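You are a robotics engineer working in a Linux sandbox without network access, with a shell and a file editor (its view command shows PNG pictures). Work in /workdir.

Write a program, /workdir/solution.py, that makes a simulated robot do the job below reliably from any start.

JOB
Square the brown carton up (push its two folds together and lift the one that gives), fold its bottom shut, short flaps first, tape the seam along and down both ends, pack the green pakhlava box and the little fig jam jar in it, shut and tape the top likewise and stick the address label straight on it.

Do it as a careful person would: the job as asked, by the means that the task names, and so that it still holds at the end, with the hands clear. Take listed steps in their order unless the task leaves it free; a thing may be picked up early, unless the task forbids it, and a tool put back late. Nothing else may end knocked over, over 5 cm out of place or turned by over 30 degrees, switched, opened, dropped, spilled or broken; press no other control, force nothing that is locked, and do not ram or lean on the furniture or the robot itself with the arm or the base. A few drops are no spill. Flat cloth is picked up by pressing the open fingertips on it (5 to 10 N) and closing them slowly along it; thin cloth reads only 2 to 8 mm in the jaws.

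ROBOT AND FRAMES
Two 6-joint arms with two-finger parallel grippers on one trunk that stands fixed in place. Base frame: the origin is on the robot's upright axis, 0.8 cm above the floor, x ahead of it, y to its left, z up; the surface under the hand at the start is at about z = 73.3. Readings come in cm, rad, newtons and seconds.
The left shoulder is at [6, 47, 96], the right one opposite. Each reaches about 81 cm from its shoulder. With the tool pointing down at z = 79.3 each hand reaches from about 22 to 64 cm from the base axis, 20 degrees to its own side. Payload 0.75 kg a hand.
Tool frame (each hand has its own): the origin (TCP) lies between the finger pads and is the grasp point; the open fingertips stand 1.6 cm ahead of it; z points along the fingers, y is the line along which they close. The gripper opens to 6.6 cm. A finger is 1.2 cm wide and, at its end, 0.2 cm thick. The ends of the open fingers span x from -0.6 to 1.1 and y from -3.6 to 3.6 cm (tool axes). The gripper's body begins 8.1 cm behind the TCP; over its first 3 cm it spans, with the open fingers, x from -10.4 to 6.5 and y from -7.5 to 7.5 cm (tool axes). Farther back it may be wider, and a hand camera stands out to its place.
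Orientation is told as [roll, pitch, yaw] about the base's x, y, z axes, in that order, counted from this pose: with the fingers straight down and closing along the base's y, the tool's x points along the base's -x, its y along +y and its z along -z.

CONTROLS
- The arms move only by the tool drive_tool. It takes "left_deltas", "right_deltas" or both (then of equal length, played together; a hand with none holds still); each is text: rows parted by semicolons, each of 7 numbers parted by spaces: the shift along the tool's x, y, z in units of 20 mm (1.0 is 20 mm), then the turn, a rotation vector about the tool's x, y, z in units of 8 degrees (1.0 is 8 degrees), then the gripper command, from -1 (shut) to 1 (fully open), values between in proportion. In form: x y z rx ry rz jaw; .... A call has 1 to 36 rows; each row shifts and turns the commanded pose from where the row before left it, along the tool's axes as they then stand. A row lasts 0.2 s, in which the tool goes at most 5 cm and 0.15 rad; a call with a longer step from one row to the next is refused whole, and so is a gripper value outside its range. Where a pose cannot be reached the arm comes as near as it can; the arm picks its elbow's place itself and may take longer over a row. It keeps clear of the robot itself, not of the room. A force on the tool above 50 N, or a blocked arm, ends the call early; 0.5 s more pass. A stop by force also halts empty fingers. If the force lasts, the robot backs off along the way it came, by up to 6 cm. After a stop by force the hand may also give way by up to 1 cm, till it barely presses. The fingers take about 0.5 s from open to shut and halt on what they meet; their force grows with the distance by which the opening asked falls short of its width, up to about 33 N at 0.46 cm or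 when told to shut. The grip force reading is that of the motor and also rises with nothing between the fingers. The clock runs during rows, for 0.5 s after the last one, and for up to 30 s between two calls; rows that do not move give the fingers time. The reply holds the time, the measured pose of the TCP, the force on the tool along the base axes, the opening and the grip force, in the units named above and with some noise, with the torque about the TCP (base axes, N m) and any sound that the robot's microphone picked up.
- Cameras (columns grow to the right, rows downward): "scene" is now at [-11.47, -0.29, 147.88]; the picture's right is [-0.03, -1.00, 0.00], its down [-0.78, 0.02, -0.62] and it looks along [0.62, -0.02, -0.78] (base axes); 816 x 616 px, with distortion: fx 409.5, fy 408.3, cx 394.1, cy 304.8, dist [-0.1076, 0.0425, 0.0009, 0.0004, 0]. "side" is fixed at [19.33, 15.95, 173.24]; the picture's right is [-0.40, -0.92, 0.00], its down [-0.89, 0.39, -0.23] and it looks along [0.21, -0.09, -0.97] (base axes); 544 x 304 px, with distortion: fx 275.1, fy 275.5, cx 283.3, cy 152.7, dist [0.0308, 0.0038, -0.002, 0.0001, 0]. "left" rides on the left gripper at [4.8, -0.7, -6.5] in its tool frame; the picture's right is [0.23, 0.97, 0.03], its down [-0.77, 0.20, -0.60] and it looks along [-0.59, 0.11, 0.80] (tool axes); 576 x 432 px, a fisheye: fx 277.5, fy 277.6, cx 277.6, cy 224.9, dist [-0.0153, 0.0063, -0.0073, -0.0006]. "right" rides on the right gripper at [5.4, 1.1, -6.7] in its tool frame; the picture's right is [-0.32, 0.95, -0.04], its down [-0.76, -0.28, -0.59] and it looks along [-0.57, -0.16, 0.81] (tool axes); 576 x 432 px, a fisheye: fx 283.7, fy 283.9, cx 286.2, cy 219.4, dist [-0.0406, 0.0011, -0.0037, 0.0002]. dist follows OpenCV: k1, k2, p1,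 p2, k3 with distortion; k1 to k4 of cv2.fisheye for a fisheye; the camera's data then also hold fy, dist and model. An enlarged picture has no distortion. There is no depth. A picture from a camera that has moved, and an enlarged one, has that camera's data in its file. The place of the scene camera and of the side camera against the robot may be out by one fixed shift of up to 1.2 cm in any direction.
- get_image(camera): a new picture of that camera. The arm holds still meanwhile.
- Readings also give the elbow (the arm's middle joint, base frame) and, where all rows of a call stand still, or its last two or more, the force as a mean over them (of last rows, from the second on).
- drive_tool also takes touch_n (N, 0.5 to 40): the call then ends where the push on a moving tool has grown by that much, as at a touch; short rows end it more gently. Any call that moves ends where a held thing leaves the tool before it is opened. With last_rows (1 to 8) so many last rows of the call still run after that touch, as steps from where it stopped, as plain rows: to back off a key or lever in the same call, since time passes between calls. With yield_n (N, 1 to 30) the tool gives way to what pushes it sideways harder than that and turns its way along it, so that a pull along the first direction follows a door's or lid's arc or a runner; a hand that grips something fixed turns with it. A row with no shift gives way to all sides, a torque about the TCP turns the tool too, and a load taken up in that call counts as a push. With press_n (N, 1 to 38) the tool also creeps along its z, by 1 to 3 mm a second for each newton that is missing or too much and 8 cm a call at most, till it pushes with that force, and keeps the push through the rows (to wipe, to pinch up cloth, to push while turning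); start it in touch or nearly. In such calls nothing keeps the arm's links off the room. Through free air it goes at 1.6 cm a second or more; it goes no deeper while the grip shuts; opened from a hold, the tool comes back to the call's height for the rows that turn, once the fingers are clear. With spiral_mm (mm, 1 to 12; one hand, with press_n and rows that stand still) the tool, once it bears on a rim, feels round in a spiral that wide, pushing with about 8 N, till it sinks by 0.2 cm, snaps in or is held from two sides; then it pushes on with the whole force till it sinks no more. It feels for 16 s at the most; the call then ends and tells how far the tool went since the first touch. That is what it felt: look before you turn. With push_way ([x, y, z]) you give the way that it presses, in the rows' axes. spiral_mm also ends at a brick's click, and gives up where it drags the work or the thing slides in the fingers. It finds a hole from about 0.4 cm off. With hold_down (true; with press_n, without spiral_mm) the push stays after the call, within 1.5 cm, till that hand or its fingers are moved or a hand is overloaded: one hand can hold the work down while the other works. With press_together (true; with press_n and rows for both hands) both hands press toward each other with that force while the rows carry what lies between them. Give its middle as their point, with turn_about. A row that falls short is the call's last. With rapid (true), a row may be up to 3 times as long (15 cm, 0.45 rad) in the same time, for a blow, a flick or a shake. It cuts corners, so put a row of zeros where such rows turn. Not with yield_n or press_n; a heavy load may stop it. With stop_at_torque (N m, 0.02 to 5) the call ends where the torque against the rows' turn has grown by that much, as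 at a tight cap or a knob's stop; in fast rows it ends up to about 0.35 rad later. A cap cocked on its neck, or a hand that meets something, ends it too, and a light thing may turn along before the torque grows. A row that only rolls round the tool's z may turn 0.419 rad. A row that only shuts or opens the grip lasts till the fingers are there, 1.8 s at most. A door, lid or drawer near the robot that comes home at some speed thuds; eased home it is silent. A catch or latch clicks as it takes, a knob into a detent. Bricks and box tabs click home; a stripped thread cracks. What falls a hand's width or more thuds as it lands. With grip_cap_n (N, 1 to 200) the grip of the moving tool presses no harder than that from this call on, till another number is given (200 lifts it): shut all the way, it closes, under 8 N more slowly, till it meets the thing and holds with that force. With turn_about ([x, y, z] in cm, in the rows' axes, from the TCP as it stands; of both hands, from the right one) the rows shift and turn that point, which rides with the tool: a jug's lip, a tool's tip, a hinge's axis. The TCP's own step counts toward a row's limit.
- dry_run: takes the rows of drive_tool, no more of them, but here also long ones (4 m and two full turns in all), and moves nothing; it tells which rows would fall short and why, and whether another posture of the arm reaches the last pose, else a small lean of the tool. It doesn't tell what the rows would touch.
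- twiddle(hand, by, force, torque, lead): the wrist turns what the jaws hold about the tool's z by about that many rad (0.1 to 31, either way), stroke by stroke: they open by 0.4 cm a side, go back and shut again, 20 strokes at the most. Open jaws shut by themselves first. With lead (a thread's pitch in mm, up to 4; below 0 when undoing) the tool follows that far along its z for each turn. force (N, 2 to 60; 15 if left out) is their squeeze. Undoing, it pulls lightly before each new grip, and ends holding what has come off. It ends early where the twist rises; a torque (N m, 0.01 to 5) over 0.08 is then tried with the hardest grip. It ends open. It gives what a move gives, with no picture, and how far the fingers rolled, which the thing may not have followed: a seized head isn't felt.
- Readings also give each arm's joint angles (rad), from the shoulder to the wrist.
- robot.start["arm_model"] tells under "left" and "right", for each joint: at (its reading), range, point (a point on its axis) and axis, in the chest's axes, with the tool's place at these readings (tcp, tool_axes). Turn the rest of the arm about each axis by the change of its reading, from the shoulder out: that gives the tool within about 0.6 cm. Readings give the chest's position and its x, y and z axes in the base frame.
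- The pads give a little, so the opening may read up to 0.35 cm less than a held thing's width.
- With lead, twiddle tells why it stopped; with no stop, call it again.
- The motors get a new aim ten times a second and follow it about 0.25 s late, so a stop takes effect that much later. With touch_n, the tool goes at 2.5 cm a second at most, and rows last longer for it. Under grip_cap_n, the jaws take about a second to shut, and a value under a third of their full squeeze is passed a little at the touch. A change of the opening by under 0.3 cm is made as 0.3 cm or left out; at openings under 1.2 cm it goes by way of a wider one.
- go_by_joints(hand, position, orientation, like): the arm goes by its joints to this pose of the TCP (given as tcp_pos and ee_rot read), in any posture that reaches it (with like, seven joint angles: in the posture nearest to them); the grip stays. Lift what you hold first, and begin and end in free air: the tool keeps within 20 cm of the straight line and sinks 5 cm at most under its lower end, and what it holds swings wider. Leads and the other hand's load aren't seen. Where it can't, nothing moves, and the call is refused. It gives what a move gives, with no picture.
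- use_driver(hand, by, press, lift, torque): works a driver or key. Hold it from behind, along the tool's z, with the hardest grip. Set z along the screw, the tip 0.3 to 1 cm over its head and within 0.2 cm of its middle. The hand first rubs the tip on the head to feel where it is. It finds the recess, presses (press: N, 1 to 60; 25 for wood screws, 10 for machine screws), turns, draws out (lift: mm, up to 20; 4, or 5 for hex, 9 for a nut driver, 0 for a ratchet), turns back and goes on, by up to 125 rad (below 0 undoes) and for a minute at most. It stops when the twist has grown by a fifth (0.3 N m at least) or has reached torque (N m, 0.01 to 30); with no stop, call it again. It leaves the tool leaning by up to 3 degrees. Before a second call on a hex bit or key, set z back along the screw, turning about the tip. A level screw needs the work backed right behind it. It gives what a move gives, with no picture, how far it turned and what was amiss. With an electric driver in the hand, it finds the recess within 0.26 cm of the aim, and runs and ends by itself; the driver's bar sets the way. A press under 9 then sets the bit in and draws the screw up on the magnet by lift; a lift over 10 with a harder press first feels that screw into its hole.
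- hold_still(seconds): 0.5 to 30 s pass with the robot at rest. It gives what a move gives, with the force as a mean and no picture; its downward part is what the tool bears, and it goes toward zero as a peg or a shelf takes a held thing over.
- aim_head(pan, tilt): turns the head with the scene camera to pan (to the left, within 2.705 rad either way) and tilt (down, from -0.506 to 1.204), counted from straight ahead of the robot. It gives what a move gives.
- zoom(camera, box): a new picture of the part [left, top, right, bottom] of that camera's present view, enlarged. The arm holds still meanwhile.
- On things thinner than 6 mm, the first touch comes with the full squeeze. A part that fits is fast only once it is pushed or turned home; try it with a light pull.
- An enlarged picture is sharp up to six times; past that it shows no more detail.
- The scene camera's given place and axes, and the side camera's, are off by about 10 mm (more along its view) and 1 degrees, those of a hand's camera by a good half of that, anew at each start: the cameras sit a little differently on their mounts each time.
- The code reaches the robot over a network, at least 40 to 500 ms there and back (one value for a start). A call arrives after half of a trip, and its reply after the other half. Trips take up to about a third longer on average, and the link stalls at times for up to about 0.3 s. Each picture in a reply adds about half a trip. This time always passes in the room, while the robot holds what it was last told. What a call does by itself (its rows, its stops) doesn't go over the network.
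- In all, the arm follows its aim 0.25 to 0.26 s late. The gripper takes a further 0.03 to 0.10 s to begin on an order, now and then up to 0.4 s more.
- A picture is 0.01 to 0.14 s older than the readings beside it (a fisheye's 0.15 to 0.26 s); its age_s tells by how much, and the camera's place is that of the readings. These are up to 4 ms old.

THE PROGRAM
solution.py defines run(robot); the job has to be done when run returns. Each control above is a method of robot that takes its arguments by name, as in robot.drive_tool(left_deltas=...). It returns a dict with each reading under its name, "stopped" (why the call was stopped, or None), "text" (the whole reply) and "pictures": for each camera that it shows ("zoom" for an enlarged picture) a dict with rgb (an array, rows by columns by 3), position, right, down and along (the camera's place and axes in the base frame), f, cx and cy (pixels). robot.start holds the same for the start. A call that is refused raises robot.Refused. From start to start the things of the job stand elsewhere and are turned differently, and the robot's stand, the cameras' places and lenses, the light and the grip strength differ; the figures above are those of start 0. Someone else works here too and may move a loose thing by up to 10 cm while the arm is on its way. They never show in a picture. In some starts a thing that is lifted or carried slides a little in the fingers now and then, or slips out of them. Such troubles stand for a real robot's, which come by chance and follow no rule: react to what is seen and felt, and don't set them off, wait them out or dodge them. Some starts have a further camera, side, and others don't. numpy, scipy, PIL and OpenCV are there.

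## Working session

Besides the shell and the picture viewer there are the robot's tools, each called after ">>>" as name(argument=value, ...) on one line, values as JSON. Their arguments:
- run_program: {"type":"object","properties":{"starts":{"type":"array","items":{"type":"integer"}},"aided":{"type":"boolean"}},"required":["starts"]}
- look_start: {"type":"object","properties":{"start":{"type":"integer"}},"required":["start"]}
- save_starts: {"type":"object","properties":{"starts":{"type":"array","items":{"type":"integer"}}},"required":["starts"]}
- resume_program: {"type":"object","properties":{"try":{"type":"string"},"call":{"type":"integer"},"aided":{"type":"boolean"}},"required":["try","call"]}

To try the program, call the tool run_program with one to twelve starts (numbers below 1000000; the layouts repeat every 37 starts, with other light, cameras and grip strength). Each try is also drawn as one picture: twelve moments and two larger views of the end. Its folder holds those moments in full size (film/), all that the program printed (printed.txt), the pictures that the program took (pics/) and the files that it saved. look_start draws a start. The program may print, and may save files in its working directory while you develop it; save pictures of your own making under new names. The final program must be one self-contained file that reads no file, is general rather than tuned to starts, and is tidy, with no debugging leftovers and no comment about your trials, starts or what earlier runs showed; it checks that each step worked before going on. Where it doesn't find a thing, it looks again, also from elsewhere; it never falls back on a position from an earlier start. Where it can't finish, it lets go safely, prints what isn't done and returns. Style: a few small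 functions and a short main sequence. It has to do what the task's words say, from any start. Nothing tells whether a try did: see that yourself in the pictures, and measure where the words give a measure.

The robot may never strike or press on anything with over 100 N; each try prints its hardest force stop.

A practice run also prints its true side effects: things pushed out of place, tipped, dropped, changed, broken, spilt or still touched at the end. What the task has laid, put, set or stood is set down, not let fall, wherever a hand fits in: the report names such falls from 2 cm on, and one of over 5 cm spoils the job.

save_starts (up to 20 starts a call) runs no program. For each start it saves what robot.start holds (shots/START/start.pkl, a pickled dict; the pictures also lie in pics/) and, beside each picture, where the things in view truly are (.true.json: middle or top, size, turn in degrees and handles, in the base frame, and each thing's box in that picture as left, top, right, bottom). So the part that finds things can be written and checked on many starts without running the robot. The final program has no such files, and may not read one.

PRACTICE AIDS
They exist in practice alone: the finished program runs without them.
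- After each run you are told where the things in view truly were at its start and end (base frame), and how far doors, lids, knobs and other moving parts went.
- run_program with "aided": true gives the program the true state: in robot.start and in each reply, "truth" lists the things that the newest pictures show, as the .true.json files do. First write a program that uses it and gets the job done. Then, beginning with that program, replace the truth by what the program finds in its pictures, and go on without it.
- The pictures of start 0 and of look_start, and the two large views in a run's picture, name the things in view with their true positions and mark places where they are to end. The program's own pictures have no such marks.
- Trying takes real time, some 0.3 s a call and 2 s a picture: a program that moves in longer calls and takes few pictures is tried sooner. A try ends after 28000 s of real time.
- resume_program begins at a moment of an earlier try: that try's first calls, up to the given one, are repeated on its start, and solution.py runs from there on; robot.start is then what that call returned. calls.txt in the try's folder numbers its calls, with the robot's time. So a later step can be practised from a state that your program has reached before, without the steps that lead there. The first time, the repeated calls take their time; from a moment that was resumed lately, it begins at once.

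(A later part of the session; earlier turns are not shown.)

```bash
cd /workdir && cat src/c_things.py src/d_vision.py src/z_dev.py
```

```text
# ------------------------------------------------------------------ the things of the job

BOX, JAR, GUN, LABEL, CARTON = "green pakhlava box", "little fig jam jar", "red tape gun", "address label", "brown carton"
LONG, SHORT, WALL, FLAP, CARD = 22, 15, 10.1, 7.7, 0.4  # the carton's inner sizes
END, SIDE, FOLD = LONG / 2 + CARD, SHORT / 2 + CARD, (LONG + SHORT) / 2
BOTTOM_NEAR, BOTTOM_UP, TOP_NEAR, TOP_UP = range(1, 5)  # the carton's stances, a quarter turn apart
MIDDLE_HEIGHT = {BOTTOM_NEAR: SIDE, BOTTOM_UP: WALL / 2 + FLAP + 0.1, TOP_NEAR: SIDE, TOP_UP: WALL / 2 + 0.2}
BOTTOM, TOP = range(2)
SHORT_FLAPS, LONG_FLAPS = slice(0, 2), slice(2, 4)  # of an end's left, right, far and near flap
ROLLER = shift(14.15, -5.05, 2.9)  # in the frame of the gun as it lies, x from its handle forward
GUN_PARTS = [Block(shift(-8.9, -1.75), (13, 2.4, 4.7)), Block(shift(4.3, 0.75), (11, 7.5, 5.8)),
             Block(shift(4.3, 0.75), (7.5, 11, 5.8)), Block(shift(12, -3.5), (7, 6, 5.8))]
GUN_BALLS = np.array([(-13.5, -1.75, 2.9, 2.2), (-9.5, -1.75, 2.9, 2.2), (13.5, -4.3, 2.9, 2.9)]
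                     + [(4.3 + 3 * cos(angle), 0.75 + 3 * sin(angle), 2.9, 2.9) for angle in range(0, 360, 60)])
FEEDER = Block(shift(0, 2.6, -7.5), (12, 11.8, 7.5))  # in the frame of the label


def carton_parts(stance, angle, flaps):
    """The corners of the carton's body and of each flap, from the table under its middle; angle is that between its walls."""
    lean, depth = SHORT / 2 * cos(angle), SHORT / 2 * sin(angle)
    middle = shift(z=depth + CARD if stance % 2 else MIDDLE_HEIGHT[stance]) @ spin(X, -90 * stance)
    walls = middle @ spot([-LONG / 2, LONG / 2, -lean, lean], [0, 0, depth, -depth], 0, [270 - angle, 90 - angle, 90, -90])
    sheets = np.array([corners((CARD, width, 1)) + (CARD / 2, 0, 0) for width in (SHORT, SHORT, LONG, LONG)])
    parts = [np.vstack(carried(walls, (sheets - (0, 0, 0.5)) * (1, 1, WALL)))]
    for end, angles in ((-1, flaps[BOTTOM, [0, 1, 3, 2]]), (1, flaps[TOP])):
        hinges = walls @ shift(z=end * (WALL / 2 - np.array([CARD, CARD, 0, 0]))) @ spin(Y, -end * angles)
        parts += list(carried(hinges, sheets * (1, 0.96, end * FLAP)))
    return parts


def corners(size):
    return np.column_stack(grid((-0.5, 0.5), (-0.5, 0.5), (0, 1))) * size


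class Job:
    """The robot and all that is known of the work."""

    def __init__(self, robot):
        self.robot, self.arms = robot, Arms(robot)
        self.table = 74  # to within a cm or two, until it is measured
        self.lens = robot.start["pictures"]["scene"]
        self.eye, self.mount = camera_frame(self.lens), np.eye(4)  # the scene camera, and its place against the stated one
        self.things, self.limits = {}, []
        self.carton, self.stance, self.angle, self.flaps = None, BOTTOM_NEAR, 2, np.zeros((2, 4))
        self.work_spot = self.pack_spot = self.gun_home = None
        self.failures = 0  # of the present step

    @property
    def rim(self):
        """The carton's frame at the upper edge of its walls."""
        return self.carton @ shift(z=MIDDLE_HEIGHT[self.stance] + WALL / 2)

    @property
    def upper_flaps(self):
        return self.flaps[TOP if self.stance == TOP_UP else BOTTOM]

    def blocks(self, *names):
        found = []
        for name in names:
            if name == CARTON and self.carton is not None:
                extent = abs(np.vstack(carton_parts(self.stance, self.angle, self.flaps))).max(0)
                found.append(Block(self.carton, extent * (2, 2, 1)))
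            elif name in self.things:
                thing = self.things[name]
                parts = {GUN: GUN_PARTS, LABEL: [FEEDER, Block(shift(), thing.size)]}.get(name, [Block(shift(), thing.size)])
                found += [Block(thing.frame @ part.frame, part.size) for part in parts]
        return found

    def travel(self, ways):
        room = [Block(shift(), (300, 300, self.table)), PLATFORM, *BODY, *self.limits]
        self.arms.travel(ways, room + self.blocks(CARTON, *self.things))


# ------------------------------------------------------------------ seeing

Picture = namedtuple("Picture", "rgb frame focus centre")
FINGER = np.array([(side * x, y, -depth) for depth, x, thickness in ((0, 0.5, 0.1), (0.3, 0.6, 0.11), (5.7, 2.4, 1.9))
                   for side in (-1, 1) for y in (0, thickness)])
SHOWN_POSES = [(20, 11, 106, 120, 5, 20), (18, 7, 112, 95, 45, 10), (25, 5, 107, 40, 0, 70), (31, 8, 93, 20, 0, 25),
               (41, 14, 89, 90, 30, 15), (39, 7, 89, 100, 50, 45), (32, 6, 89, 105, 55, 20), (27, 11, 91, 145, 65, 25)]


def camera_frame(picture):
    return np.vstack([np.transpose([picture[key] for key in ("right", "down", "along", "position")]), [0, 0, 0, 1]])


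def project(picture, points):
    view = (np.asarray(points) - place(picture.frame)) @ picture.frame[:3, :3]
    return view[..., :2] / view[..., 2:] * picture.focus + picture.centre


def look(job, point, half):
    """An enlarged picture from the scene camera, about 2 * half wide at the point."""
    lens, (x, y, depth) = job.lens, carried(inv(job.eye), [point])[0]
    middle = np.array([x, y]) / depth * lens["f"] * (1 + lens["dist"][0] * (x * x + y * y) / depth ** 2)
    reach = half * lens["f"] / depth * np.array([1, 0.75])
    middle = np.clip(middle + (lens["cx"], lens["cy"]), reach, lens["rgb"].shape[1::-1] - reach - 1)
    picture = job.robot.zoom(camera="scene", box=[int(edge) for edge in (*middle - reach, *middle + reach)])["pictures"]["zoom"]
    job.eye = camera_frame(picture) @ job.mount
    return Picture(blur(np.float32(picture["rgb"]), 1), job.eye, picture["f"], (picture["cx"], picture["cy"]))


def blur(image, sigma):
    return cv2.GaussianBlur(image, (0, 0), sigma)


def silhouette(picture, parts):
    """Where the picture would show these convex parts."""
    canvas = np.zeros(picture.rgb.shape[:2], np.float32)
    for part in parts:
        cv2.fillConvexPoly(canvas, cv2.convexHull(np.int32(project(picture, part) * 16)), 1, shift=4)
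    return canvas


def match(image, shape, pixel, offset, size, sigma, reach):
    """How far the shape's outline around the pixel is shifted in the image, and its contrast there."""
    edges = cv2.getRectSubPix(blur(shape, sigma) - blur(shape, 2 * sigma), (size, size), pixel.tolist())
    edges *= np.outer(np.hanning(size), np.hanning(size)) ** 0.5
    edges /= np.where(edges > 0, edges[edges > 0].sum(), -edges[edges < 0].sum())
    contrast = cv2.matchTemplate(cv2.getRectSubPix(image, (size + 2 * reach,) * 2, (pixel + offset).tolist()), edges, cv2.TM_CCORR)
    return offset + np.subtract(cv2.minMaxLoc(contrast)[3], reach), contrast.max()


def see_fingertips(picture, arm):
    """Each open fingertip that shows clearly: its place in the hand and its pixel."""
    dark = -np.log(np.clip(picture.rgb.max(2), 60, 130))
    fingers = silhouette(picture, [carried(arm.at, (FINGER + (0, arm.opening / 2, 0)) * (1, side, 1)) for side in (-1, 1)])
    rough, _ = match(dark, fingers, project(picture, place(arm.at)), 0, 341, 4, 170)
    for tip in np.array([(0, side * (arm.opening / 2 + 0.05), 0) for side in (-1, 1)]):
        pixel = project(picture, place(arm.at @ shift(*tip)))
        offset, contrast = match(dark, fingers, pixel, rough, 51, 1, 22)
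        if contrast > 0.25:
            yield tip, pixel + offset


def calibrate(job):
    """Finds from pictures of the fingertips how the camera truly sits and what the joints' readings are out by."""
    def unpack(errors):
        camera, *zeros = np.split(errors * np.array([1.5] * 6 + [1, 0.15, 0.15, 2.5, 2.5, 2.5] * 2), 3)
        return moved(np.eye(4), camera), dict(zip(HANDS, zeros))

    def misses(errors):
        mount, zeros = unpack(errors)
        pixels = np.ravel([project(picture._replace(frame=picture.frame @ mount), place(links(hand, joints + zeros[hand])[2] @ shift(*tip))) - pixel
                           for picture, hand, joints, tip, pixel in sightings])
        return np.concatenate([pixels / (16 + pixels ** 2) ** 0.25, errors])

    sightings = []
    for x, y, z, bearing, dip, roll in SHOWN_POSES:
        job.travel(pair(shift(0, -10), lambda k: aim(x, k * y, z, -k * bearing, dip, k * roll), WIDE_OPEN))
        for hand, arm in job.arms.items():
            picture = look(job, place(arm.at), 14)
            sightings += [(picture, hand, arm.measured, *seen) for seen in see_fingertips(picture, arm)]
    fit = least_squares(misses, np.zeros(18))
    if (abs(fit.fun[:-18]) < 2).sum() < 32:
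        raise Trouble("the fingertips were not seen well enough")
    job.mount, zeros = unpack(fit.x)
    log("CAL", len(sightings), F(np.percentile(abs(fit.fun[:-18]), [50, 90, 100])), "cam", F(difference(job.eye @ job.mount, job.eye), 2), *[F(z, 2) for z in zeros.values()])
    for hand, arm in job.arms.items():
        arm.zeros = zeros[hand]




# ======================= DEV HOOK =======================
import pickle, traceback, time
np.set_printoptions(precision=1, suppress=True, linewidth=200)
_LOG = open('log.txt', 'w'); _REC = open('rec.pkl', 'wb'); _N = [CALL0, 0.0, '']
def log(*a): print(*a, file=_LOG, flush=True)
def F(v, n=1): return ','.join('%.*f' % (n, x) for x in v)
def FF(T): return F(place(T)) + '/%.0f' % yaw_of(T)
class Spy:
    def __init__(s, r): s.r = r; s.start = r.start; s.Refused = r.Refused; s.truth = {}
    def __getattr__(s, name):
        def f(**k):
            r = getattr(s.r, name)(**k); _N[0] += 1; _N[1] = r.get('clock', _N[1]); s.last = r
            if r.get('pictures') and name in ('zoom', 'get_image'): s.truth = {t['name']: t for t in r.get('truth', [])}; s.pic = r['pictures'].get('zoom' if name == 'zoom' else k['camera'])
            return r
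        return f
_call = Arms.call
def call(self, control, **k):
    try: _call(self, control, **k)
    finally:
        r = self.robot.last
        who = [f for f in traceback.extract_stack() if f.name not in ('call', 'spy', 'play', 'glide', 'move', 'run', '<lambda>', 'wait', 'attempt', 'sweep')][-1]
        hs = [h for h in HANDS if h + '_deltas' in k or k.get('hand') == h]
        extra = [l for l in r['text'].split('\n') if not l.startswith(('clock', 'left_', 'right_', 'left joints', 'right joints', 'chest', 'head', 'stops so'))]
        log('  .', _N[0], '%s:%d' % (who.name, who.lineno), *['%s e=%s r%.0f F=%s w%.1f' % (h[0], F(place(self[h].at - self[h].pose)), norm(difference(self[h].at, self[h].pose)[3:]), F(r[h + '_ft_force'], 0), self[h].opening) for h in hs], *([] if FAKE else extra))
        if _N[2] in OPT.get('trace', '').split(','):
            look(JOB, place(JOB.carton) + (0, 0, MIDDLE_HEIGHT[JOB.stance] + 4), 26); record(JOB, 'trace')
            if CARTON in JOB.robot.truth: log('     ', _N[0], FF(inv(JOB.carton) @ true_carton(JOB)), true_text(JOB))
Arms.call = call
def true_carton(job):
    T = job.robot.truth; c = T.get(CARTON)
    if not c: return None
    st = job.stance; yaw = wrap(c['yaw'] + 70, 180) - 70
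    th = [t['now'] for n, t in T.items() if n.endswith(('left wall', 'right wall'))] + [180 - t['now'] for n, t in T.items() if n.endswith('back wall')] + [88]
    return spot(*c['centre'][:2], job.table, yaw) @ shift(7.5 * cos(th[0]), {2: 7.7, 4: -7.7}.get(st, 0))
def true_text(job):
    T = job.robot.truth; c = T.get(CARTON, {})
    dz = c.get('centre', [0, 0, 0])[2] - job.table - [.2, .2, 12.7, 15.6, 5.3][job.stance]; dt = c.get('tilt', 0) - [0, 0, 90, 180, 90][job.stance]
    return ('dz%.1f tilt %s ' % (dz, dt) if abs(dz) > .25 or abs(dt) > 1 else '') + ' '.join(sorted(''.join(w[0] for w in n.split()[2:4])[::-1] + '=%d' % t['now'] for n, t in T.items() if abs(t.get('now', 0)) > 2.5 and 'back wall' not in n))
def record(job, kind, **extra):
    if FAKE: return
    cv2.imwrite('v%03d.jpg' % _N[0], np.ascontiguousarray(job.robot.pic['rgb'][..., ::-1]), [cv2.IMWRITE_JPEG_QUALITY, 98, cv2.IMWRITE_JPEG_SAMPLING_FACTOR, cv2.IMWRITE_JPEG_SAMPLING_FACTOR_444])
    pickle.dump(dict(n=_N[0], kind=kind, step=_N[2], pic={k: v for k, v in job.robot.pic.items() if k != 'rgb'}, truth=job.robot.truth, state=snapshot(job), **extra), _REC); _REC.flush()
def plain(v):
    if isinstance(v, Block): return ('B', v.frame, v.size)
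    if isinstance(v, Load): return ('L', [plain(x) for x in v])
    if isinstance(v, dict): return {k: plain(x) for k, x in v.items() if k != 'rgb'}
    if isinstance(v, list): return [plain(x) for x in v]
    return v
def rich(v):
    if isinstance(v, tuple) and len(v) == 2 and isinstance(v[0], str): return Load(*rich(v[1]))
    if isinstance(v, tuple) and len(v) == 3 and isinstance(v[0], str): return Block(*v[1:])
    if isinstance(v, dict): return {k: rich(x) for k, x in v.items()}
    if isinstance(v, list): return [rich(x) for x in v]
    return v
def snapshot(job): return plain(dict(job={k: v for k, v in vars(job).items() if k not in ('robot', 'arms')}, arms={h: vars(a) for h, a in job.arms.items()}))
def find(job, name):
    if name == CARTON:
        look(job, place(job.carton) + (0, 0, job.blocks(CARTON)[0].size[Z] / 2), 32); record(job, name)
        if FAKE and job.angle > 9: return job.carton
        before, job.carton = job.carton, true_carton(job)
        log(' ', _N[0], 'CARTON', FF(job.carton), 'd', FF(inv(before) @ job.carton), true_text(job))
        if job.angle > 9 and any(t['now'] < 55 for n, t in job.robot.truth.items() if n.endswith('t wall') and 'now' in t): raise RuntimeError('collapsed')
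        return job.carton
    look(job, place(job.things[name].frame), 26 if name == GUN else 19); record(job, name)
    if not (FAKE and job.gun_home and name == GUN):
        t = job.robot.truth.get(name)
        if not t: look(job, place(job.things[name].frame), 6); t = job.robot.truth.get(name)
        if not t: log('  NO TRUTH', name); return job.things[name].frame
        job.things[name] = Block(spot(*t['centre'][:2], t['centre'][2] if name == LABEL else job.table, t['yaw']), np.array(t['size']) * ((.87, .87, 1) if name == JAR else 1))
        log(' ', _N[0], name, FF(job.things[name].frame), t['tilt'])
    return job.things[name].frame
def check_grip(job, hand):
    arm = job.arms[hand]; name, grip = arm.load.name, arm.load.grip; G0 = arm.at @ inv(grip)
    look(job, place(G0), 22 if name == GUN else 14); record(job, 'held ' + name, grip=grip)
    t = job.robot.truth.get(name)
    if FAKE and name == GUN and job.stance == TOP_UP: arm.load = arm.load._replace(grip=aim(-2.9, -1.75, 1, 0, 48, 180))
    if FAKE or not t: return grip
    if name == LABEL:
        log('  label in hand', FF(G0), t['centre'], t['yaw'], t['tilt']); return grip
    def G(r): T = moved(G0, np.r_[0, 0, 0, r]); T[:3, 3] = t['centre']; return T @ shift(z=-2.9)
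    T = G(least_squares(lambda r: np.r_[(carried(G(r), [(-9.35, -1.78, 2.9)])[0] - t['handles'][0]) / .05, (np.degrees(np.arccos(G(r)[2, 2])) - t['tilt']) / .3, r * .002], np.zeros(3)).x)
    log('  gun: roller off', F(place(inv(job.rim) @ T @ ROLLER) - place(inv(job.rim) @ G0 @ ROLLER)), 'grip', F(place(inv(T) @ arm.at)))
    arm.load = arm.load._replace(grip=inv(T) @ arm.at)
    return inv(T) @ arm.at
_see = see_fingertips
def see_fingertips(picture, arm):
    if FAKE: return [(t, project(picture, place(arm.at @ shift(*t)))) for t in np.array([(0, 3, 0), (0, -3, 0)])]
    seen = list(_see(picture, arm)); record(JOB, 'tip', hand=arm.hand, seen=seen); return seen
def survey(job):
    job.arms.call('aim_head', pan=-0.1, tilt=0.9); park(job)
    look(job, (45, -10, 74), 72); record(job, 'wide')
    job.limits = [Block(shift(), (300, 300, 84)), Block(shift(90), (62, 300, 115))]
    calibrate(job); park(job)
    look(job, (45, -10, 74), 72); record(job, 'wide'); T = job.robot.truth
    job.table = T[CARTON]['foot_top_z'][0]; job.carton = flat = true_carton(job)
    look(job, place(flat) + (36, 10, 10), 24); record(job, 'leaflet')
    job.limits = [Block(shift(*place(flat)) @ shift(23, 12) @ spin(Y, 35) @ shift(15), (30, 56, 34))]
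    for name in (BOX, JAR, LABEL, GUN):
        job.things[name] = Block(shift(*T[name]['centre']) if name in T else shift(6, -34) @ flat, None); find(job, name)
def run(robot):
    global JOB
    spy = Spy(robot)
    if RESUME: spy.start = {**spy.hold_still(seconds=0.5), 'pictures': {'scene': pickle.loads(RESUME)['job']['lens']}}
    JOB = job = Job(spy); names = [n for n, _ in STEPS]; first = 0
    if RESUME:
        s = rich(pickle.loads(RESUME)); vars(job).update(s['job']); first = names.index(FROM)
        job.lens['rgb'] = np.zeros((616, 816, 3), np.uint8)
        for h in HANDS: vars(job.arms[h]).update(s['arms'][h]); job.arms[h].read(spy.start)
    try:
        for name, step in STEPS[first:]:
            _N[2] = name; log('STEP', name, _N[0], 't=%.0f' % _N[1]); pickle.dump((_N[0], snapshot(job)), open('at_%s.pkl' % name, 'wb'))
            if name == UNTIL: break
            attempt(job, step)
            if name == 'spots': log('  work', FF(job.work_spot), 'pack', FF(job.pack_spot))
        log('DONE', _N[0], 't=%.0f' % _N[1])
    except Exception as e:
        log('FAILED', _N[2], repr(e), [(f.name, f.lineno) for f in traceback.extract_tb(e.__traceback__)[1:]])
    if not FAKE:
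        look(job, place(job.carton) + (0, 0, 8), 30); record(job, 'end'); log('  END', true_text(job), [(n[:12], t['centre'], t['yaw'], t['tilt']) for n, t in job.robot.truth.items() if n in (BOX, JAR, LABEL)])
_roomiest = roomiest
def roomiest(*rooms):
    i = _roomiest(*rooms); log('  rooms', traceback.extract_stack()[-2].name, i, F(np.array(rooms)[:, i])); return i
```

```bash
cd /workdir && sed -n 1,330p src/e_steps.py
```

```text
# ------------------------------------------------------------------ where the hands go, in the things' own frames
# k is 1 for the left hand or the far side and -1 for the right hand or the near side.

SIDES = {LEFT: 1, RIGHT: -1}
DOWN = np.array([0, 0, -1])
AJAR = 3.5
GUN_GRIP = aim(-2.9, -1.75, 1, 0, 75, 180)
LABEL_SEAT = spot(0, 2.8, CARD, -90)
SEATS = {BOX: shift(-3.5, 0, 2 * CARD), JAR: shift(7, 0, 2 * CARD)}


def inward(k, x, y, z, dip):
    return aim(x, y, z, 90 - 90 * k, dip)


def padded_tip(k, x, y, z, dip):
    """The lower fingertip of an open hand, which meets the work with its pad and so does not slip."""
    return aim(x, y, z, 90 - 90 * k, dip, -90 * k) @ shift(y=-k * AJAR / 2)


def above(poses, height):
    """The poses, led by one that much over the first."""
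    poses = np.reshape(poses, (-1, 4, 4))
    return np.concatenate([shift(z=height) @ poses[:1], poses])


def pair(frame, poses_of, jaw=None):
    return {hand: Way(frame @ poses_of(k), jaw) for hand, k in SIDES.items()}


def at_fold(k, x, z, dip=None):
    """The left hand meets its fold with the upper corner of its fingertips, the right one with a pad."""
    dip = 66 + 4 * k if dip is None else dip
    return aim(x, 0, z, 0, dip) @ shift(0.5) if k > 0 else padded_tip(k, x, 0, z, dip)


def at_end_wall(k, yaw, turned, gap=0):
    """Shut fingertips on an end wall; only a nearly level hand touches it with its pads."""
    return aim(-k * (END + gap), 0, 0, 90 - 90 * k - np.clip(yaw + 77, -17, 17), 11, k * (45 - turned))


def at_short_flap(k, angle):
    return padded_tip(k, k * (6 * sin(angle) - END), -1.5 * k, 6 * cos(angle) - 0.2, 52)


def at_long_flap(k, angle):
    return inward(k, -5.5 - k / 2, k * (SIDE + 0.2 - 5.8 * sin(angle)), 0.6 + 5.8 * cos(angle), 50)


def inside_long_flap(k, angle):
    return inward(k, -4.5, k * (SHORT / 2 - 0.2 - 5.8 * sin(angle)), 5.8 * cos(angle), 54)


def pinching_long_flap(k, angle, back=0):
    return shift(0, k * SHORT / 2) @ spin(X, k * np.asarray(angle)) @ aim(-7.8, k * CARD / 2, 4.8, 0, 22) @ shift(z=-np.asarray(back))


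def on_short_flaps(y):
    """The way of the open right hand down to where it has a finger on each short flap."""
    return shift([-0.5, -5.8, -5.8], y, [11.5, 4.8, -1]) @ spin(X, 11) @ aim(0, 0, 0, 180, 67, 90) @ shift(y=-3.6)


ON_SEAM, BESIDE_SEAM = aim(-7, 0, 0.6, 0, 44), aim(-7, 6.2, 0.7, -50, 40)
# The roller's way, from the rim: x, z, the gun's forward lean, and the push along x and z.
TAPE_UP = [(17, 2, -15, 0, 0), (14.5, -4.1, -32, 0, 0), (12.6, -4.1, -32, -4, 0), (12.6, -1.2, -32, -3.5, 0)]
TAPE_ON = [(12.6, -0.2, -32, -3.5, 0), (12, 1, -30, -3, -1), (10.5, 1.3, -24, -2, -8), (4, 1.3, -15, -2, -8)]
TAPE_ALONG = [(3, 1.3, -13, -2, -8), (-9.5, 1.3, 24, -2, -8), (-11, 0.3, 30, -2, -5), (-14.2, -0.3, 33, -1, -3),
              (-14, -1.7, 33, 0, 0), (-12.6, -1.7, 33, 4, -1)]
TAPE_DOWN = [(-12.6, -3.9, 33, 4, -1)]
TAPE_CUT = [(-12.6, -3.8, 14, 5, 0), (-12.6, -3.8, 6, 6, 0), (-12.6, -3.8, -2, 7, 0), (-22, -2, -15, 0, 0), (-25, 0, -28, 0, 0)]


def gun_at(stations):
    x, z, lean = np.transpose(stations)[:3]
    return shift(x, 0, z) @ spin(X, 90) @ spin(Z, lean - 60) @ inv(ROLLER)


def item_grip(name, size):
    return aim(0.3, 0, size[Z] - 1.7, 0, 87) if name == BOX else aim(0.5, 0, size[Z] - 1.7, 0, 63)


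# ------------------------------------------------------------------ choosing among places


def room(hand, frames, poses, blocks=(), jaw=0):
    """For each frame, the least reach or clearance that the hand has to spare at the poses in it."""
    poses = frames[:, None] @ poses
    reach = postures(hand, poses)[1].max(0)
    return (np.minimum(reach, clearance(balls_at(poses, hand_balls(jaw)), blocks)) if blocks else reach).min(1)


def roomiest(*rooms):
    return np.exp(-np.array(rooms)).sum(0).argmin()


def tumbling(hand, frames):
    """For each of the carton's frames, the hand's lowest poses in turning it over."""
    return frames[:, None] @ shift(z=SIDE - 0.5) @ at_end_wall(SIDES[hand], yaw_of(frames)[:, None], *grid((0, 90), (0, 2.5)))


def tumbling_room(hand, frames, blocks):
    return room(hand, shift()[None], tumbling(hand, frames), [PLATFORM, *blocks])


def best_drift(job):
    """How far the carton should slide to the right as it opens, for both hands to get at it afterward."""
    drifts, blocks = np.arange(0, 13), job.blocks(*job.things)
    tubes = job.carton @ shift(drifts - SHORT / 2)
    return drifts[roomiest(*(tumbling_room(hand, tubes, blocks) for hand in HANDS), 7 - drifts / 4,
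                           room(LEFT, tubes, at_fold(1, -END, 1, np.array([70, 47])), blocks))]


def choose_spots(job):
    """Finds where the carton can stand so that both hands manage every step, and where to pack it."""
    x, y, yaw, nearer = grid(np.arange(34, 47, 1.5), np.arange(-24, -3, 2), np.arange(-68, -49, 3), np.arange(0, 15, 2))
    spots, items = spot(x, y, job.table, yaw), job.blocks(BOX, JAR, LABEL)
    packs, rooms = spots @ shift(-nearer), [x - place(job.carton)[X] + 8]
    for stance in (BOTTOM_UP, TOP_UP):
        rims = spots @ shift(z=MIDDLE_HEIGHT[stance] + WALL / 2)
        rooms += [room(LEFT, rims, [BESIDE_SEAM, shift(z=4) @ at_long_flap(1, 10), at_short_flap(1, 110)]),
                  room(RIGHT, rims, [shift(z=1) @ at_short_flap(-1, -20), at_long_flap(-1, 20)]) + 1,
                  room(RIGHT, rims, gun_at(TAPE_ALONG[3:]) @ GUN_GRIP) - 3, room(RIGHT, rims, gun_at(TAPE_DOWN) @ GUN_GRIP, [PLATFORM])]
    outline = np.array([(a * END, b * SIDE, 3, 0) for a, b in zip(*grid((-1, -0.5, 0.5, 1), (-1, -0.5, 0, 0.5, 1)))])
    rooms += [tumbling_room(LEFT, spots, items), tumbling_room(RIGHT, spots, []),
              tumbling_room(RIGHT, spots, job.blocks(GUN)) + 3, clearance(balls_at(spots, outline), job.blocks(GUN)),
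              clearance(balls_at(packs, outline), [PLATFORM, *items]), 7 - nearer / 3,
              room(LEFT, packs, [SEATS[name] @ item_grip(name, job.things[name].size) for name in (BOX, JAR)])]
    best = roomiest(*rooms)
    job.work_spot, job.pack_spot = spots[best], packs[best]


# ------------------------------------------------------------------ the steps


def park(job, *hands):
    job.travel({hand: Way(aim(42, 34 * SIDES[hand] - 4, job.table + 32, -20 * SIDES[hand], 45)) for hand in hands or HANDS})


def rise(job, height, *hands, back=0):
    job.arms.glide({hand: Way(shift(z=height) @ job.arms[hand].at @ shift(z=-back)) for hand in hands or HANDS}, speed=10)


def close_in(job, name, ways_for):
    """Takes the hands to the start of their ways at a thing, following it if it has been moved meanwhile."""
    frame = find(job, name)
    for _ in range(4):
        ways = ways_for(frame)
        job.travel(ways)
        before, frame = frame, find(job, name)
        change = difference(frame, before)
        if norm(change[:3]) < 1.2 and norm(change[3:]) < 6:
            return {hand: way._replace(poses=frame @ inv(before) @ way.poses) for hand, way in ways.items()}
    raise Trouble(f"the {name} does not stay in its place")


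def square_up(job):
    """Pushes the flat carton's folds together and lifts the one that gives, past upright so that it stays square."""
    def contact(hand):
        return place(inv(flat) @ arms[hand].at @ (shift(-0.5) if hand == LEFT else shift(y=-arms[hand].opening / 2)))

    def ways_at(angles, forces):
        foot = floor[LEFT][X] + np.interp(angles, [62, 66], [0, drift])
        diagonal = np.column_stack([LONG + SHORT * cos(angles), np.zeros(len(angles)), SHORT * sin(angles)])
        push = diagonal @ flat[:3, :3].T * (forces / norm(diagonal, axis=1))[:, None]
        left = at_fold(1, foot, floor[LEFT][Z] + np.interp(angles, [60, 62, 90], [0, 0.6, 0.8]), np.interp(angles, [66, 90], [70, 47]))
        right = at_fold(-1, foot + diagonal[:, X], floor[RIGHT][Z] + CARD + hover + diagonal[:, Z], np.interp(angles, [25, 60, 90, 135], [62, 50, 50, 62]))
        return {LEFT: Way(flat @ left, np.interp(angles, [60, 64], [0, 3]), push * (0.9, 0.9, 0) + np.outer(np.less(angles, 60), 5 * DOWN)),
                RIGHT: Way(flat @ shift(z=trim) @ right, AJAR, np.outer(np.interp(angles, [78, 88, 100, 135], [0, 16, 16, 6]), DOWN) - push)}

    def open_to(angles, forces, speed):
        arms.glide(ways_at(angles, forces), speed)
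        log("   th", angles[-1], "F", forces[-1], "zl %.2f zr %.2f chord %.2f" % ((contact(LEFT) - floor[LEFT])[Z], place(arms[RIGHT].at - arms[RIGHT].pose)[Z] + trim, norm(contact(RIGHT) - contact(LEFT))), F(contact(RIGHT) - contact(LEFT)))
        return norm(contact(RIGHT) - contact(LEFT))

    arms, trim, hover = job.arms, 0, (0, 0.15, -0.15)[job.failures]
    ways = close_in(job, CARTON, lambda flat: {
        hand: Way(flat @ at_fold(k, -k * (FOLD + 1), [8, 1.2, 0.2 + 0.15 * k]), AJAR * (k < 0), np.outer([0, 0, 6], DOWN))
        for hand, k in SIDES.items()})
    arms.glide(ways, speed=4)
    flat, drift = job.carton, best_drift(job) + 1
    floor = {hand: contact(hand) for hand in HANDS}
    log("floor", *map(F, floor.values()), "drift", drift)
    arms.move(RIGHT, flat @ at_fold(-1, [FOLD + 1, floor[LEFT][X] + 2 * FOLD], floor[RIGHT][Z] + 0.8 + hover), speed=3)
    for force in (7, 15):
        open_to([2, 2], [force - 4, force], 3)
        trim -= 0.7 * (place(arms[RIGHT].at - arms[RIGHT].pose)[Z] + trim)
    squeezed, opened = open_to([7], [15], 1.5), open_to([15, 25], [15, 15], 3)
    if not 0.35 < squeezed - opened < 1.8 or opened < 34.5:
        open_to([2], [8], 6)
        raise Trouble("the carton did not open")
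    open_to([30, 37, 45, 52, 60, 62, 66, 78, 89], [12, 8, 6, 5, 4, 3, 3, 3, 3], 6)
    job.carton, job.angle = flat @ shift(contact(LEFT)[X] + END), 90
    arms.move(LEFT, job.carton @ at_fold(1, [-END - 1, -END - 8], [1, 19], 47), speed=16)
    arms.glide({RIGHT: ways_at([100, 112, 124, 135], [2, 1, 0, 0])[RIGHT]}, speed=6)
    arms.wait(15)
    arms.move(RIGHT, ways_at([124, 112, 100, 90], 0)[RIGHT].poses, speed=4)
    rise(job, 0, RIGHT, back=5)
    find(job, CARTON)


def tumble(job, quarters=1):
    """Lifts the carton by its end walls, turns it over by a quarter, or not at all, and sets it down on the work spot."""
    def clamp(frames, turned, gap, force):
        return {hand: Way(frames @ shift(0, -k * skew * sin(turned), -k * skew * cos(turned))
                          @ at_end_wall(k, yaw_of(frames), turned + rolled[hand], gap), 0, k * force * frames[..., :3, X])
                for hand, k in SIDES.items()}

    def best_roll(hand):
        rolls, ends = np.arange(0, 46, 15), np.array([job.carton @ shift(*before), goal])
        poses = ends @ at_end_wall(SIDES[hand], yaw_of(ends), rolls[:, None] + turned[[0, -1]], 2.5)
        return rolls[roomiest(room(hand, shift()[None], poses, [PLATFORM, *job.blocks(*job.things)]), 3 - rolls / 30)]

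    arms = job.arms
    skew, offset = (0.6, 0) if job.stance == BOTTOM_NEAR else (0, 2.45)  # a skew grip keeps an open tube square
    before, after = (place(shift(z=MIDDLE_HEIGHT[stance]) @ spin(X, -90 * stance) @ shift(z=offset))
                     for stance in (job.stance, job.stance + quarters))
    parts = np.linspace(0, 1, 7)
    turned, goal = 90 * quarters * parts, job.work_spot @ shift(z=after[Z] - 1)
    rolled = {hand: best_roll(hand) for hand in HANDS}
    close_in(job, CARTON, lambda carton: clamp(carton @ shift(*before) @ shift(z=[5, 5, 5]), turned[::3], 3, 0))
    start = job.carton @ shift(*before)
    arms.glide(clamp(start, 0, 2, 0), speed=10)
    arms.glide(clamp(start @ shift(z=[0, 0]), 0, np.array([0.3, 0]), np.array([[0], [10]])), speed=4)
    swing = np.array([moved(start, part * difference(goal, start)) for part in parts])
    place(swing)[:, Z] = job.table + before[Z] * cos(turned) + after[Z] * sin(turned) + 2
    arms.glide(clamp(swing, turned, 0, 10), speed=5)
    arms.glide(clamp(goal, turned[-1], 0, 10), speed=4)
    arms.glide(clamp(goal @ shift(z=[0.3, 6]), turned[-1], np.array([2, 3]), 0), speed=7)
    job.carton, job.stance = job.work_spot @ shift(0, -after[Y]), job.stance + quarters
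    find(job, CARTON)


def fold_short_flaps(job):
    """Both hands push at once, so that the carton stays put, and a little off the middle, which keeps it square."""
    arms = job.arms
    close_in(job, CARTON, lambda _: pair(job.rim, lambda k: above(at_short_flap(k, np.array([-25, 50, 110])), 4), AJAR))
    rim = job.rim
    arms.glide(pair(rim, lambda k: [shift(z=1) @ at_short_flap(k, -20), at_short_flap(k, -5)]))
    arms.insist(pair(rim, lambda k: at_short_flap(k, np.array([12, 30, 50, 70, 90, 112, 112]))))
    arms.wait(6)
    arms.glide(pair(rim, lambda k: [at_short_flap(k, 85), at_short_flap(k, 50), shift(-3 * k, 0, 7) @ at_short_flap(k, 45)]))
    job.upper_flaps[SHORT_FLAPS] = 70
    find(job, CARTON)


def crease_long_flap(job, k):
    """The left hand turns a long flap in by its edge; for the first, the right hand holds the short flaps down."""
    def to_flap(_):
        ways = {LEFT: Way(job.rim @ pinching_long_flap(k, [rest, rest, 35, 75], [6, 0, 0, 0]), 5)}
        return {RIGHT: Way(job.rim @ on_short_flaps(np.interp(rest, [-15, 0], [0, 1.2])), WIDE_OPEN), **ways} if k > 0 else ways

    def let_go(angle):
        arms.move(LEFT, rim @ pinching_long_flap(k, angle, [0, 0, 0, 7]), [0, 2, 2, 2])

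    arms, index = job.arms, 2 if k > 0 else 3
    rest = job.upper_flaps[index]
    ways, rim = close_in(job, CARTON, to_flap), job.rim
    if k > 0:
        arms.glide({RIGHT: ways[RIGHT]}, speed=7)
    arms.move(LEFT, ways[LEFT].poses[:2])
    arms.grip(LEFT, 0)
    arms.move(LEFT, rim @ pinching_long_flap(k, np.linspace(rest, 35, 6)), speed=4)
    jammed = norm(difference(arms[LEFT].pose, arms[LEFT].at)[3:]) > 4
    if jammed:
        let_go(rest)
    if k > 0:
        arms.move(RIGHT, ways[RIGHT].poses[1::-1])
    if jammed:
        raise Trouble("a long flap jammed on the short ones")
    arms.move(LEFT, rim @ pinching_long_flap(k, [45, 55, 65, 75]), speed=4)
    arms.wait(4)
    arms.move(LEFT, rim @ pinching_long_flap(k, 60))
    let_go(45)
    job.upper_flaps[index], job.upper_flaps[SHORT_FLAPS] = 40, 88


def shut_long_flaps(job):
    """Presses both long flaps flat at once."""
    arms = job.arms
    close_in(job, CARTON, lambda _: pair(job.rim, lambda k: above(at_long_flap(k, np.array([15, 90])), 3), 0))
    rim = job.rim
    arms.glide(pair(rim, lambda k: at_long_flap(k, 20)))
    arms.insist(pair(rim, lambda k: at_long_flap(k, np.array([45, 60, 75, 88, 88]))))
    arms.wait(6)
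    arms.glide(pair(rim, lambda k: [at_long_flap(k, 55), inward(k, -5.5 - 2.5 * k, 3 * k, 8, 50)]), speed=7)
    job.upper_flaps[LONG_FLAPS] = 52
    arms.move(RIGHT, rim @ inward(-1, END + 3, 0, 12, 50), speed=17)
    find(job, CARTON)


def take_gun(job):
    arms = job.arms
    if not arms[RIGHT].load.name:
        ways = close_in(job, GUN, lambda gun: {RIGHT: Way(gun @ GUN_GRIP @ shift(z=[-9, 0]), 5.5)})
        job.gun_home = job.gun_home or job.things[GUN]
        arms.glide(ways, speed=7)
        if not 1.5 < arms.grip(RIGHT, 0) < 3:
            raise Trouble("the fingers missed the tape gun's handle")
        arms[RIGHT].load = Load(GUN, job.things.pop(GUN), GUN_GRIP, 0.55, GUN_BALLS, ROLLER)
        job.travel({RIGHT: Way(moved(arms[RIGHT].pose, [0, 0, 19, 0, -55, 0]))})  # held flat, it would droop in the fingers


def set_down(job, hand, frame):
    """Puts what the hand holds back on the table."""
    arms, load = job.arms, job.arms[hand].load
    poses = above(shift(z=0.2) @ frame @ (GUN_GRIP if load.name == GUN else load.grip), 10)
    job.travel({hand: Way(poses)})
    arms.move(hand, poses)
    arms[hand].load, job.things[load.name] = NO_LOAD, load.thing._replace(frame=frame)
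    arms.grip(hand, min(arms[hand].opening + 2.8, WIDE_OPEN))
    rise(job, 0, hand, back=10)


def make_room(job):
    """Lays the tape gun aside if it is in the right hand's way."""
    def spare(aside):
        return clearance(balls, [part._replace(frame=shift(y=-aside) @ gun @ part.frame) for part in GUN_PARTS]).min()

    gun = job.things.get(GUN, job.gun_home).frame
    poses = [*job.carton @ at_fold(-1, [FOLD + 1.5, FOLD - 2], 0), *tumbling(RIGHT, job.work_spot[None])[0]]
    balls = balls_at(np.array(poses), hand_balls(AJAR))
    if spare(0) < 1:
        take_gun(job)
        set_down(job, RIGHT, shift(y=-next((aside for aside in range(2, 15) if spare(aside) > 1.8), 15)) @ gun)


def lay_tape(job):
    """Up the right end wall, along the seam and down the left end wall, where the blade cuts it. Tells whether it all ran out."""
    def roll(stations, speed=4):
        arms.heard = ""
```

```bash
cd /workdir && sed -n 331,700p src/e_steps.py; cat build.py; cat fk.sh sm.sh lg.sh
```

```text
        arms.move(RIGHT, seam @ gun_at(stations) @ arm.load.grip, push=np.array(stations)[:, 3:] @ seam[:3, [X, Z]].T, speed=speed)
        log("    roller", F(place(inv(job.rim) @ arm.at @ arm.nose)), "q", F(arm.measured, 0), "dq", F(arm.measured - arm.follow(links(RIGHT, arm.joints)[2] @ inv(arm.tcp(arm.joints)) @ arm.sent, arm.joints)))
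        return "rip" in arms.heard and "snap" not in arms.heard

    def felt(station):
        """How far from the station the carton keeps the roller."""
        return place(inv(seam) @ arm.at @ arm.nose)[[X, Z]] - station[:2]

    def to_seam(_):
        return {RIGHT: Way(job.rim @ gun_at(TAPE_UP + TAPE_ON + TAPE_ALONG) @ arm.load.grip),
                LEFT: Way(job.rim @ above(ON_SEAM, 7), WIDE_OPEN)}

    arms, arm = job.arms, job.arms[RIGHT]
    close_in(job, CARTON, to_seam)
    check_grip(job, RIGHT)
    job.travel(to_seam(job.carton))
    arms.move(LEFT, job.rim @ above(ON_SEAM, 6), push=np.outer([0, 18], DOWN), speed=6)
    seam = job.rim
    ran = [roll(TAPE_UP, 3)]
    seam = seam @ shift(felt(TAPE_UP[-1])[0])
    ran += [roll(TAPE_ON)]
    seam = seam @ shift(z=felt(TAPE_ON[-1])[1])
    arms.move(LEFT, job.rim @ [shift(-3, 0, 5) @ ON_SEAM, shift(z=4) @ BESIDE_SEAM, BESIDE_SEAM], [5, 0, 0], np.outer([0, 0, 18], DOWN))
    ran += [roll(TAPE_ALONG), roll(TAPE_DOWN, 1.5)]
    for station in TAPE_CUT:
        if "snap" not in arms.heard:
            roll([station])
    arms.move(RIGHT, seam @ gun_at([(-15.5, -3, 0), (-15.5, 6, -20), (0, 8, -10)]) @ arm.load.grip, speed=6)
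    rise(job, 4, LEFT, back=5)
    job.upper_flaps[:] = 90
    return all(ran)


def tape_seam(job):
    take_gun(job)
    if not lay_tape(job):
        raise Trouble("the tape did not run out all the way")
    set_down(job, RIGHT, (job.gun_home if job.stance == TOP_UP else job.arms[RIGHT].load.thing).frame)
    find(job, CARTON)


def spread_long_flaps(job):
    """Bends the long top flaps outward to make way for the hand."""
    arms = job.arms
    arms.glide(close_in(job, CARTON, lambda _: pair(job.rim, lambda k: above(inside_long_flap(k, 20), 6), 0)))
    arms.insist(pair(job.rim, lambda k: inside_long_flap(k, np.array([-10, -20, -30, -38]))))
    arms.wait(4)
    arms.glide(pair(job.rim, lambda k: above(inside_long_flap(k, 0), 6)[::-1]))
    job.upper_flaps[LONG_FLAPS] = -17
    park(job)


def slide_to(job, goal):
    """Pushes the carton along its length with the open fingers of one hand, which also turn it as wanted."""
    distance = place(inv(job.carton) @ goal)[X]
    if abs(distance) > 1.5:
        hand, other = HANDS if distance > 0 else HANDS[::-1]
        k = SIDES[hand]
        poses = inward(k, -k * (END + np.array([3.4, 1.9, 0.4, 3.4])), 0, [14, 7, 7, 14], 46)
        park(job, other)
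        close_in(job, CARTON, lambda carton: {hand: Way(carton @ poses, WIDE_OPEN)})
        end = goal @ shift(y=place(inv(goal) @ job.carton)[Y])
        job.arms.move(hand, np.array([job.carton, job.carton, end, end]) @ poses, speed=6)
        job.carton = end


def take_item(job, name):
    """One finger goes down beside the thing and feels up to it; then the hand rights itself and the other passes it."""
    def to_item(frame):
        width, grip = job.things[name].size[Y], item_grip(name, job.things[name].size)
        turn, side = grid((0, 180) if name == BOX else np.arange(0, 360, 15), (-1, 1))
        finger = shift(y=side * WIDE_OPEN / 2)[:, None]
        gaps, tilts = np.array([1.2, 1.2, 0, 0, (WIDE_OPEN - width) / 2]), np.array([22, 22, 22, 0, 0])
        pivots = shift(0, side[:, None] * (width / 2 + gaps), place(grip)[Z] + np.array([3.7, 0, 0, 0, 0]))
        poses = frame @ spin(Z, turn)[:, None] @ pivots @ spin(X, -side[:, None] * tilts) @ shift(z=-place(grip)[Z]) @ inv(finger) @ grip
        others = [PLATFORM, *BODY, *job.blocks(CARTON, *set(job.things) - {name})]
        twist = abs(postures(LEFT, poses[:, -1])[0][0][:, [3, 5]]).sum(1)
        best = roomiest(*(room(LEFT, poses[:, i], shift(), others, WIDE_OPEN) for i in range(5)), 4 - twist / 40)
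        return {LEFT: Way(poses[best], WIDE_OPEN)}

    arms = job.arms
    arms.glide(close_in(job, name, to_item), speed=5)
    size = job.things[name].size
    if abs(arms.grip(LEFT, 0, 6 if name == BOX else 20) - size[Y]) > 0.9:
        raise Trouble(f"the fingers missed the {name}")
    balls = np.array([(x * (size[X] - size[Y]) / 2, 0, size[Z] / 2, 3.3) for x in (-1, 0, 1)])
    arms[LEFT].load = Load(name, job.things.pop(name), item_grip(name, size), 0.15, balls)
    rise(job, 9, LEFT)


def pack(job, name):
    arms = job.arms
    if not arms[LEFT].load.name:
        take_item(job, name)
    size = arms[LEFT].load.thing.size
    lead = np.array([1, 1, 0.8, 0, 0]) * (2 if name == BOX else -1.5)
    poses = shift(lead, 0, [21, 14, 8, 4.5, 0]) @ SEATS[name] @ spin(Y, [-16, -11, -5, 0, 0]) @ item_grip(name, size)
    ways = close_in(job, CARTON, lambda carton: {LEFT: Way(carton @ poses)})
    arms.glide(ways, speed=6)
    arms[LEFT].load = NO_LOAD
    arms.grip(LEFT, WIDE_OPEN)
    arms.move(LEFT, ways[LEFT].poses[::-1])
    park(job, LEFT)
    find(job, CARTON)


def stick_label(job):
    """The left hand draws the label off its feeder and lays it on; the right one presses it down and wipes it flat."""
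    def to_label(label):
        grips = aim(-2.2, -4.4, 0, np.arange(30, 61, 5), 22, -90)
        best = roomiest(room(LEFT, label @ grips, shift(z=[0, -4]), [PLATFORM, *BODY, *job.blocks(CARTON)], 3),
                        room(LEFT, label @ drawn[1] @ grips, shift(), BODY),
                        room(LEFT, job.rim @ LABEL_SEAT @ grips, shift()), np.linspace(5, 3, len(grips)))
        back = shift(*-4 * grips[best, :2, Z])
        return {LEFT: Way(label @ above([back, shift()], 5) @ grips[best], 3)}

    arms, drawn = job.arms, shift(0, [-2.5, -5, -3], [0.8, 5, 14])
    ways = close_in(job, LABEL, to_label)
    label = job.things[LABEL].frame
    grip = inv(label) @ ways[LEFT].poses[-1]
    arms.glide(ways, speed=6)
    arms.grip(LEFT, 0)
    arms.move(LEFT, label @ drawn @ grip, speed=5)
    arms[LEFT].load = Load(LABEL, job.things[LABEL], grip, 0, np.array([(0, 0, 0, 4), (0, 3, -1, 4)]))
    presser = aim([2, 2, -5], 2.8, [5, 0.6, 0.6], 130, 65)
    close_in(job, CARTON, lambda _: {LEFT: Way(job.rim @ shift(z=[10, 0]) @ LABEL_SEAT @ grip),
                                     RIGHT: Way(job.rim @ shift(13, 0, 4) @ presser[0], 3)})
    seat = job.rim @ LABEL_SEAT
    arms.move(LEFT, shift(z=3.5) @ seat @ grip)
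    grip = check_grip(job, LEFT)
    arms.move(LEFT, shift(z=[3.5, 0.4]) @ seat @ grip, speed=3)
    arms.move(RIGHT, job.rim @ presser[:2], push=np.outer([0, 4], DOWN))
    arms.move(LEFT, shift(z=0.9) @ seat @ grip @ shift(z=[0, 0, 0, 0, -7]), 1.3, speed=3)
    arms[LEFT].load = NO_LOAD
    arms.move(RIGHT, job.rim @ presser[2], push=4 * DOWN, speed=5)
    rise(job, 6, back=3)


def back_off(job):
    """After a mishap: takes note of what has slipped out, and frees the hands from the work."""
    for hand, arm in job.arms.items():
        if arm.load.mass and arm.opening < 1:
            job.things[arm.load.name], arm.load = arm.load.thing, NO_LOAD
        if not arm.load.name and arm.opening > arm.jaw + 0.15:
            with suppress(Trouble):
                job.arms.grip(hand, min(arm.opening + 2, WIDE_OPEN))
    for hand in HANDS:
        with suppress(Trouble):
            rise(job, 5, hand, back=5)


def attempt(job, step, *arguments):
    """Does the step, and again where it goes wrong."""
    for job.failures in range(3):
        try:
            return step(job, *arguments)
        except (Trouble, job.robot.Refused) as trouble:
            reason = trouble
            log("RETRY", trouble)
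            back_off(job)
    raise Trouble(reason)


def run(robot):
    job = Job(robot)


STEPS = [("survey", lambda job: survey(job)), ("spots", choose_spots), ("room", make_room), ("square", square_up), ("t1", tumble),
         ("bshort", fold_short_flaps), ("bfar", lambda job: crease_long_flap(job, 1)), ("bnear", lambda job: crease_long_flap(job, -1)),
         ("blong", shut_long_flaps), ("btape", tape_seam), ("t2", tumble), ("t3", tumble), ("slide", lambda job: slide_to(job, job.pack_spot)),
         ("spread", spread_long_flaps), ("box", lambda job: pack(job, BOX)), ("jar", lambda job: pack(job, JAR)),
         ("back", lambda job: slide_to(job, job.work_spot)),
         ("tshort", fold_short_flaps), ("tfar", lambda job: crease_long_flap(job, 1)), ("tnear", lambda job: crease_long_flap(job, -1)),
         ("tlong", shut_long_flaps), ("ttape", tape_seam), ("label", stick_label), ("end", park)]
"""build.py [final] | [fake] [until=STEP] [from=RUN:STEP]"""
import sys,glob,pickle
a=dict((x.split('=')+[''])[:2] for x in sys.argv[1:])
src=''.join(open(f).read() for f in sorted(glob.glob('/workdir/src/[a-y]_*.py')))
if 'final' not in a:
    res,frm,n=None,None,0
    if 'from' in a:
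        run,frm=a['from'].split(':'); d=glob.glob(f'/workdir/runs/{run}*')[0]; n,s=pickle.load(open(f'{d}/at_{frm}.pkl','rb')); res=pickle.dumps(s); print('resume',d.split('/')[-1],'call',n)
    src+=f"\nFAKE={'fake' in a}; UNTIL={a.get('until')!r}; FROM={frm!r}; CALL0={n}; OPT={a!r}\nRESUME={res!r}\n"+open('/workdir/src/z_dev.py').read()+(open('/workdir/'+a['x']).read() if 'x' in a else '')
open('/tmp/fake_solution.py' if 'fake' in a else '/workdir/solution.py','w').write(src)
#!/bin/bash
cd /workdir; python3 build.py fake; export OMP_NUM_THREADS=1 OPENBLAS_NUM_THREADS=1
printf '%s\n' ${@:-$(seq 0 19)} | xargs -P2 -n1 python3 dev/fake2.py | sort -n | sed -E 's/,7[345]\.[0-9]\//\//g; s/cpu [0-9]+ //; s/ (survey.r.q4|(room|.tape).r.q5)=0//g; s/ pack [^ ]+//'
#!/bin/bash
# sm.sh RUN : retries, failures, key facts
cd /workdir; for d in runs/$1*; do echo "== $d"; awk '/^STEP/{s=$2} /RETRY|FAILED|DONE|gun: |NO TRUTH|WALLS/{print s": "$0}' $d/log.txt | sed -E 's/the move was cut short: //; s/; the commanded pose is now the measured one//; s/\(the readings are from after the stop\)//; s/ +/ /g' | cut -c1-${W:-170}; done
#!/bin/bash
# lg.sh RUN [fromstep] : short log of every start ; lg.sh RUN_startN from to : with the moves
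cd /workdir
short() { sed -E 's/,7[345]\.[0-9]\//\//g; s/,-?0.0\//\//; s/(wl=[0-9]+) wr=[0-9]+/\1/; s/ bb=90 bf=90( bl=(89|90))?( br=(89|90))?//' | cut -c1-${W:-200}; }
if [ -n "$3" ]; then sed -n "/STEP $2 /,/STEP $3 /p" runs/$1*/log.txt | grep -v '^  END\| d -\?0.0,-\?0.0,-\?0.0/-\?0 ' | short; else
for d in runs/$1*; do echo "== $d"; sed -n "/STEP ${2:-square} /,\$p" $d/log.txt | grep -v '^  \. \|rooms\| d -\?0.0,-\?0.0,-\?0.0/-\?0 \|^   th \|^floor\|^  END' | short | sed -E 's/ CARTON / /; s/^STEP ([a-z0-9]+) .*/@\1/' | tr '\n' ';' | sed 's/@/\n/g; s/;  */; /g'; echo; done; fi
```

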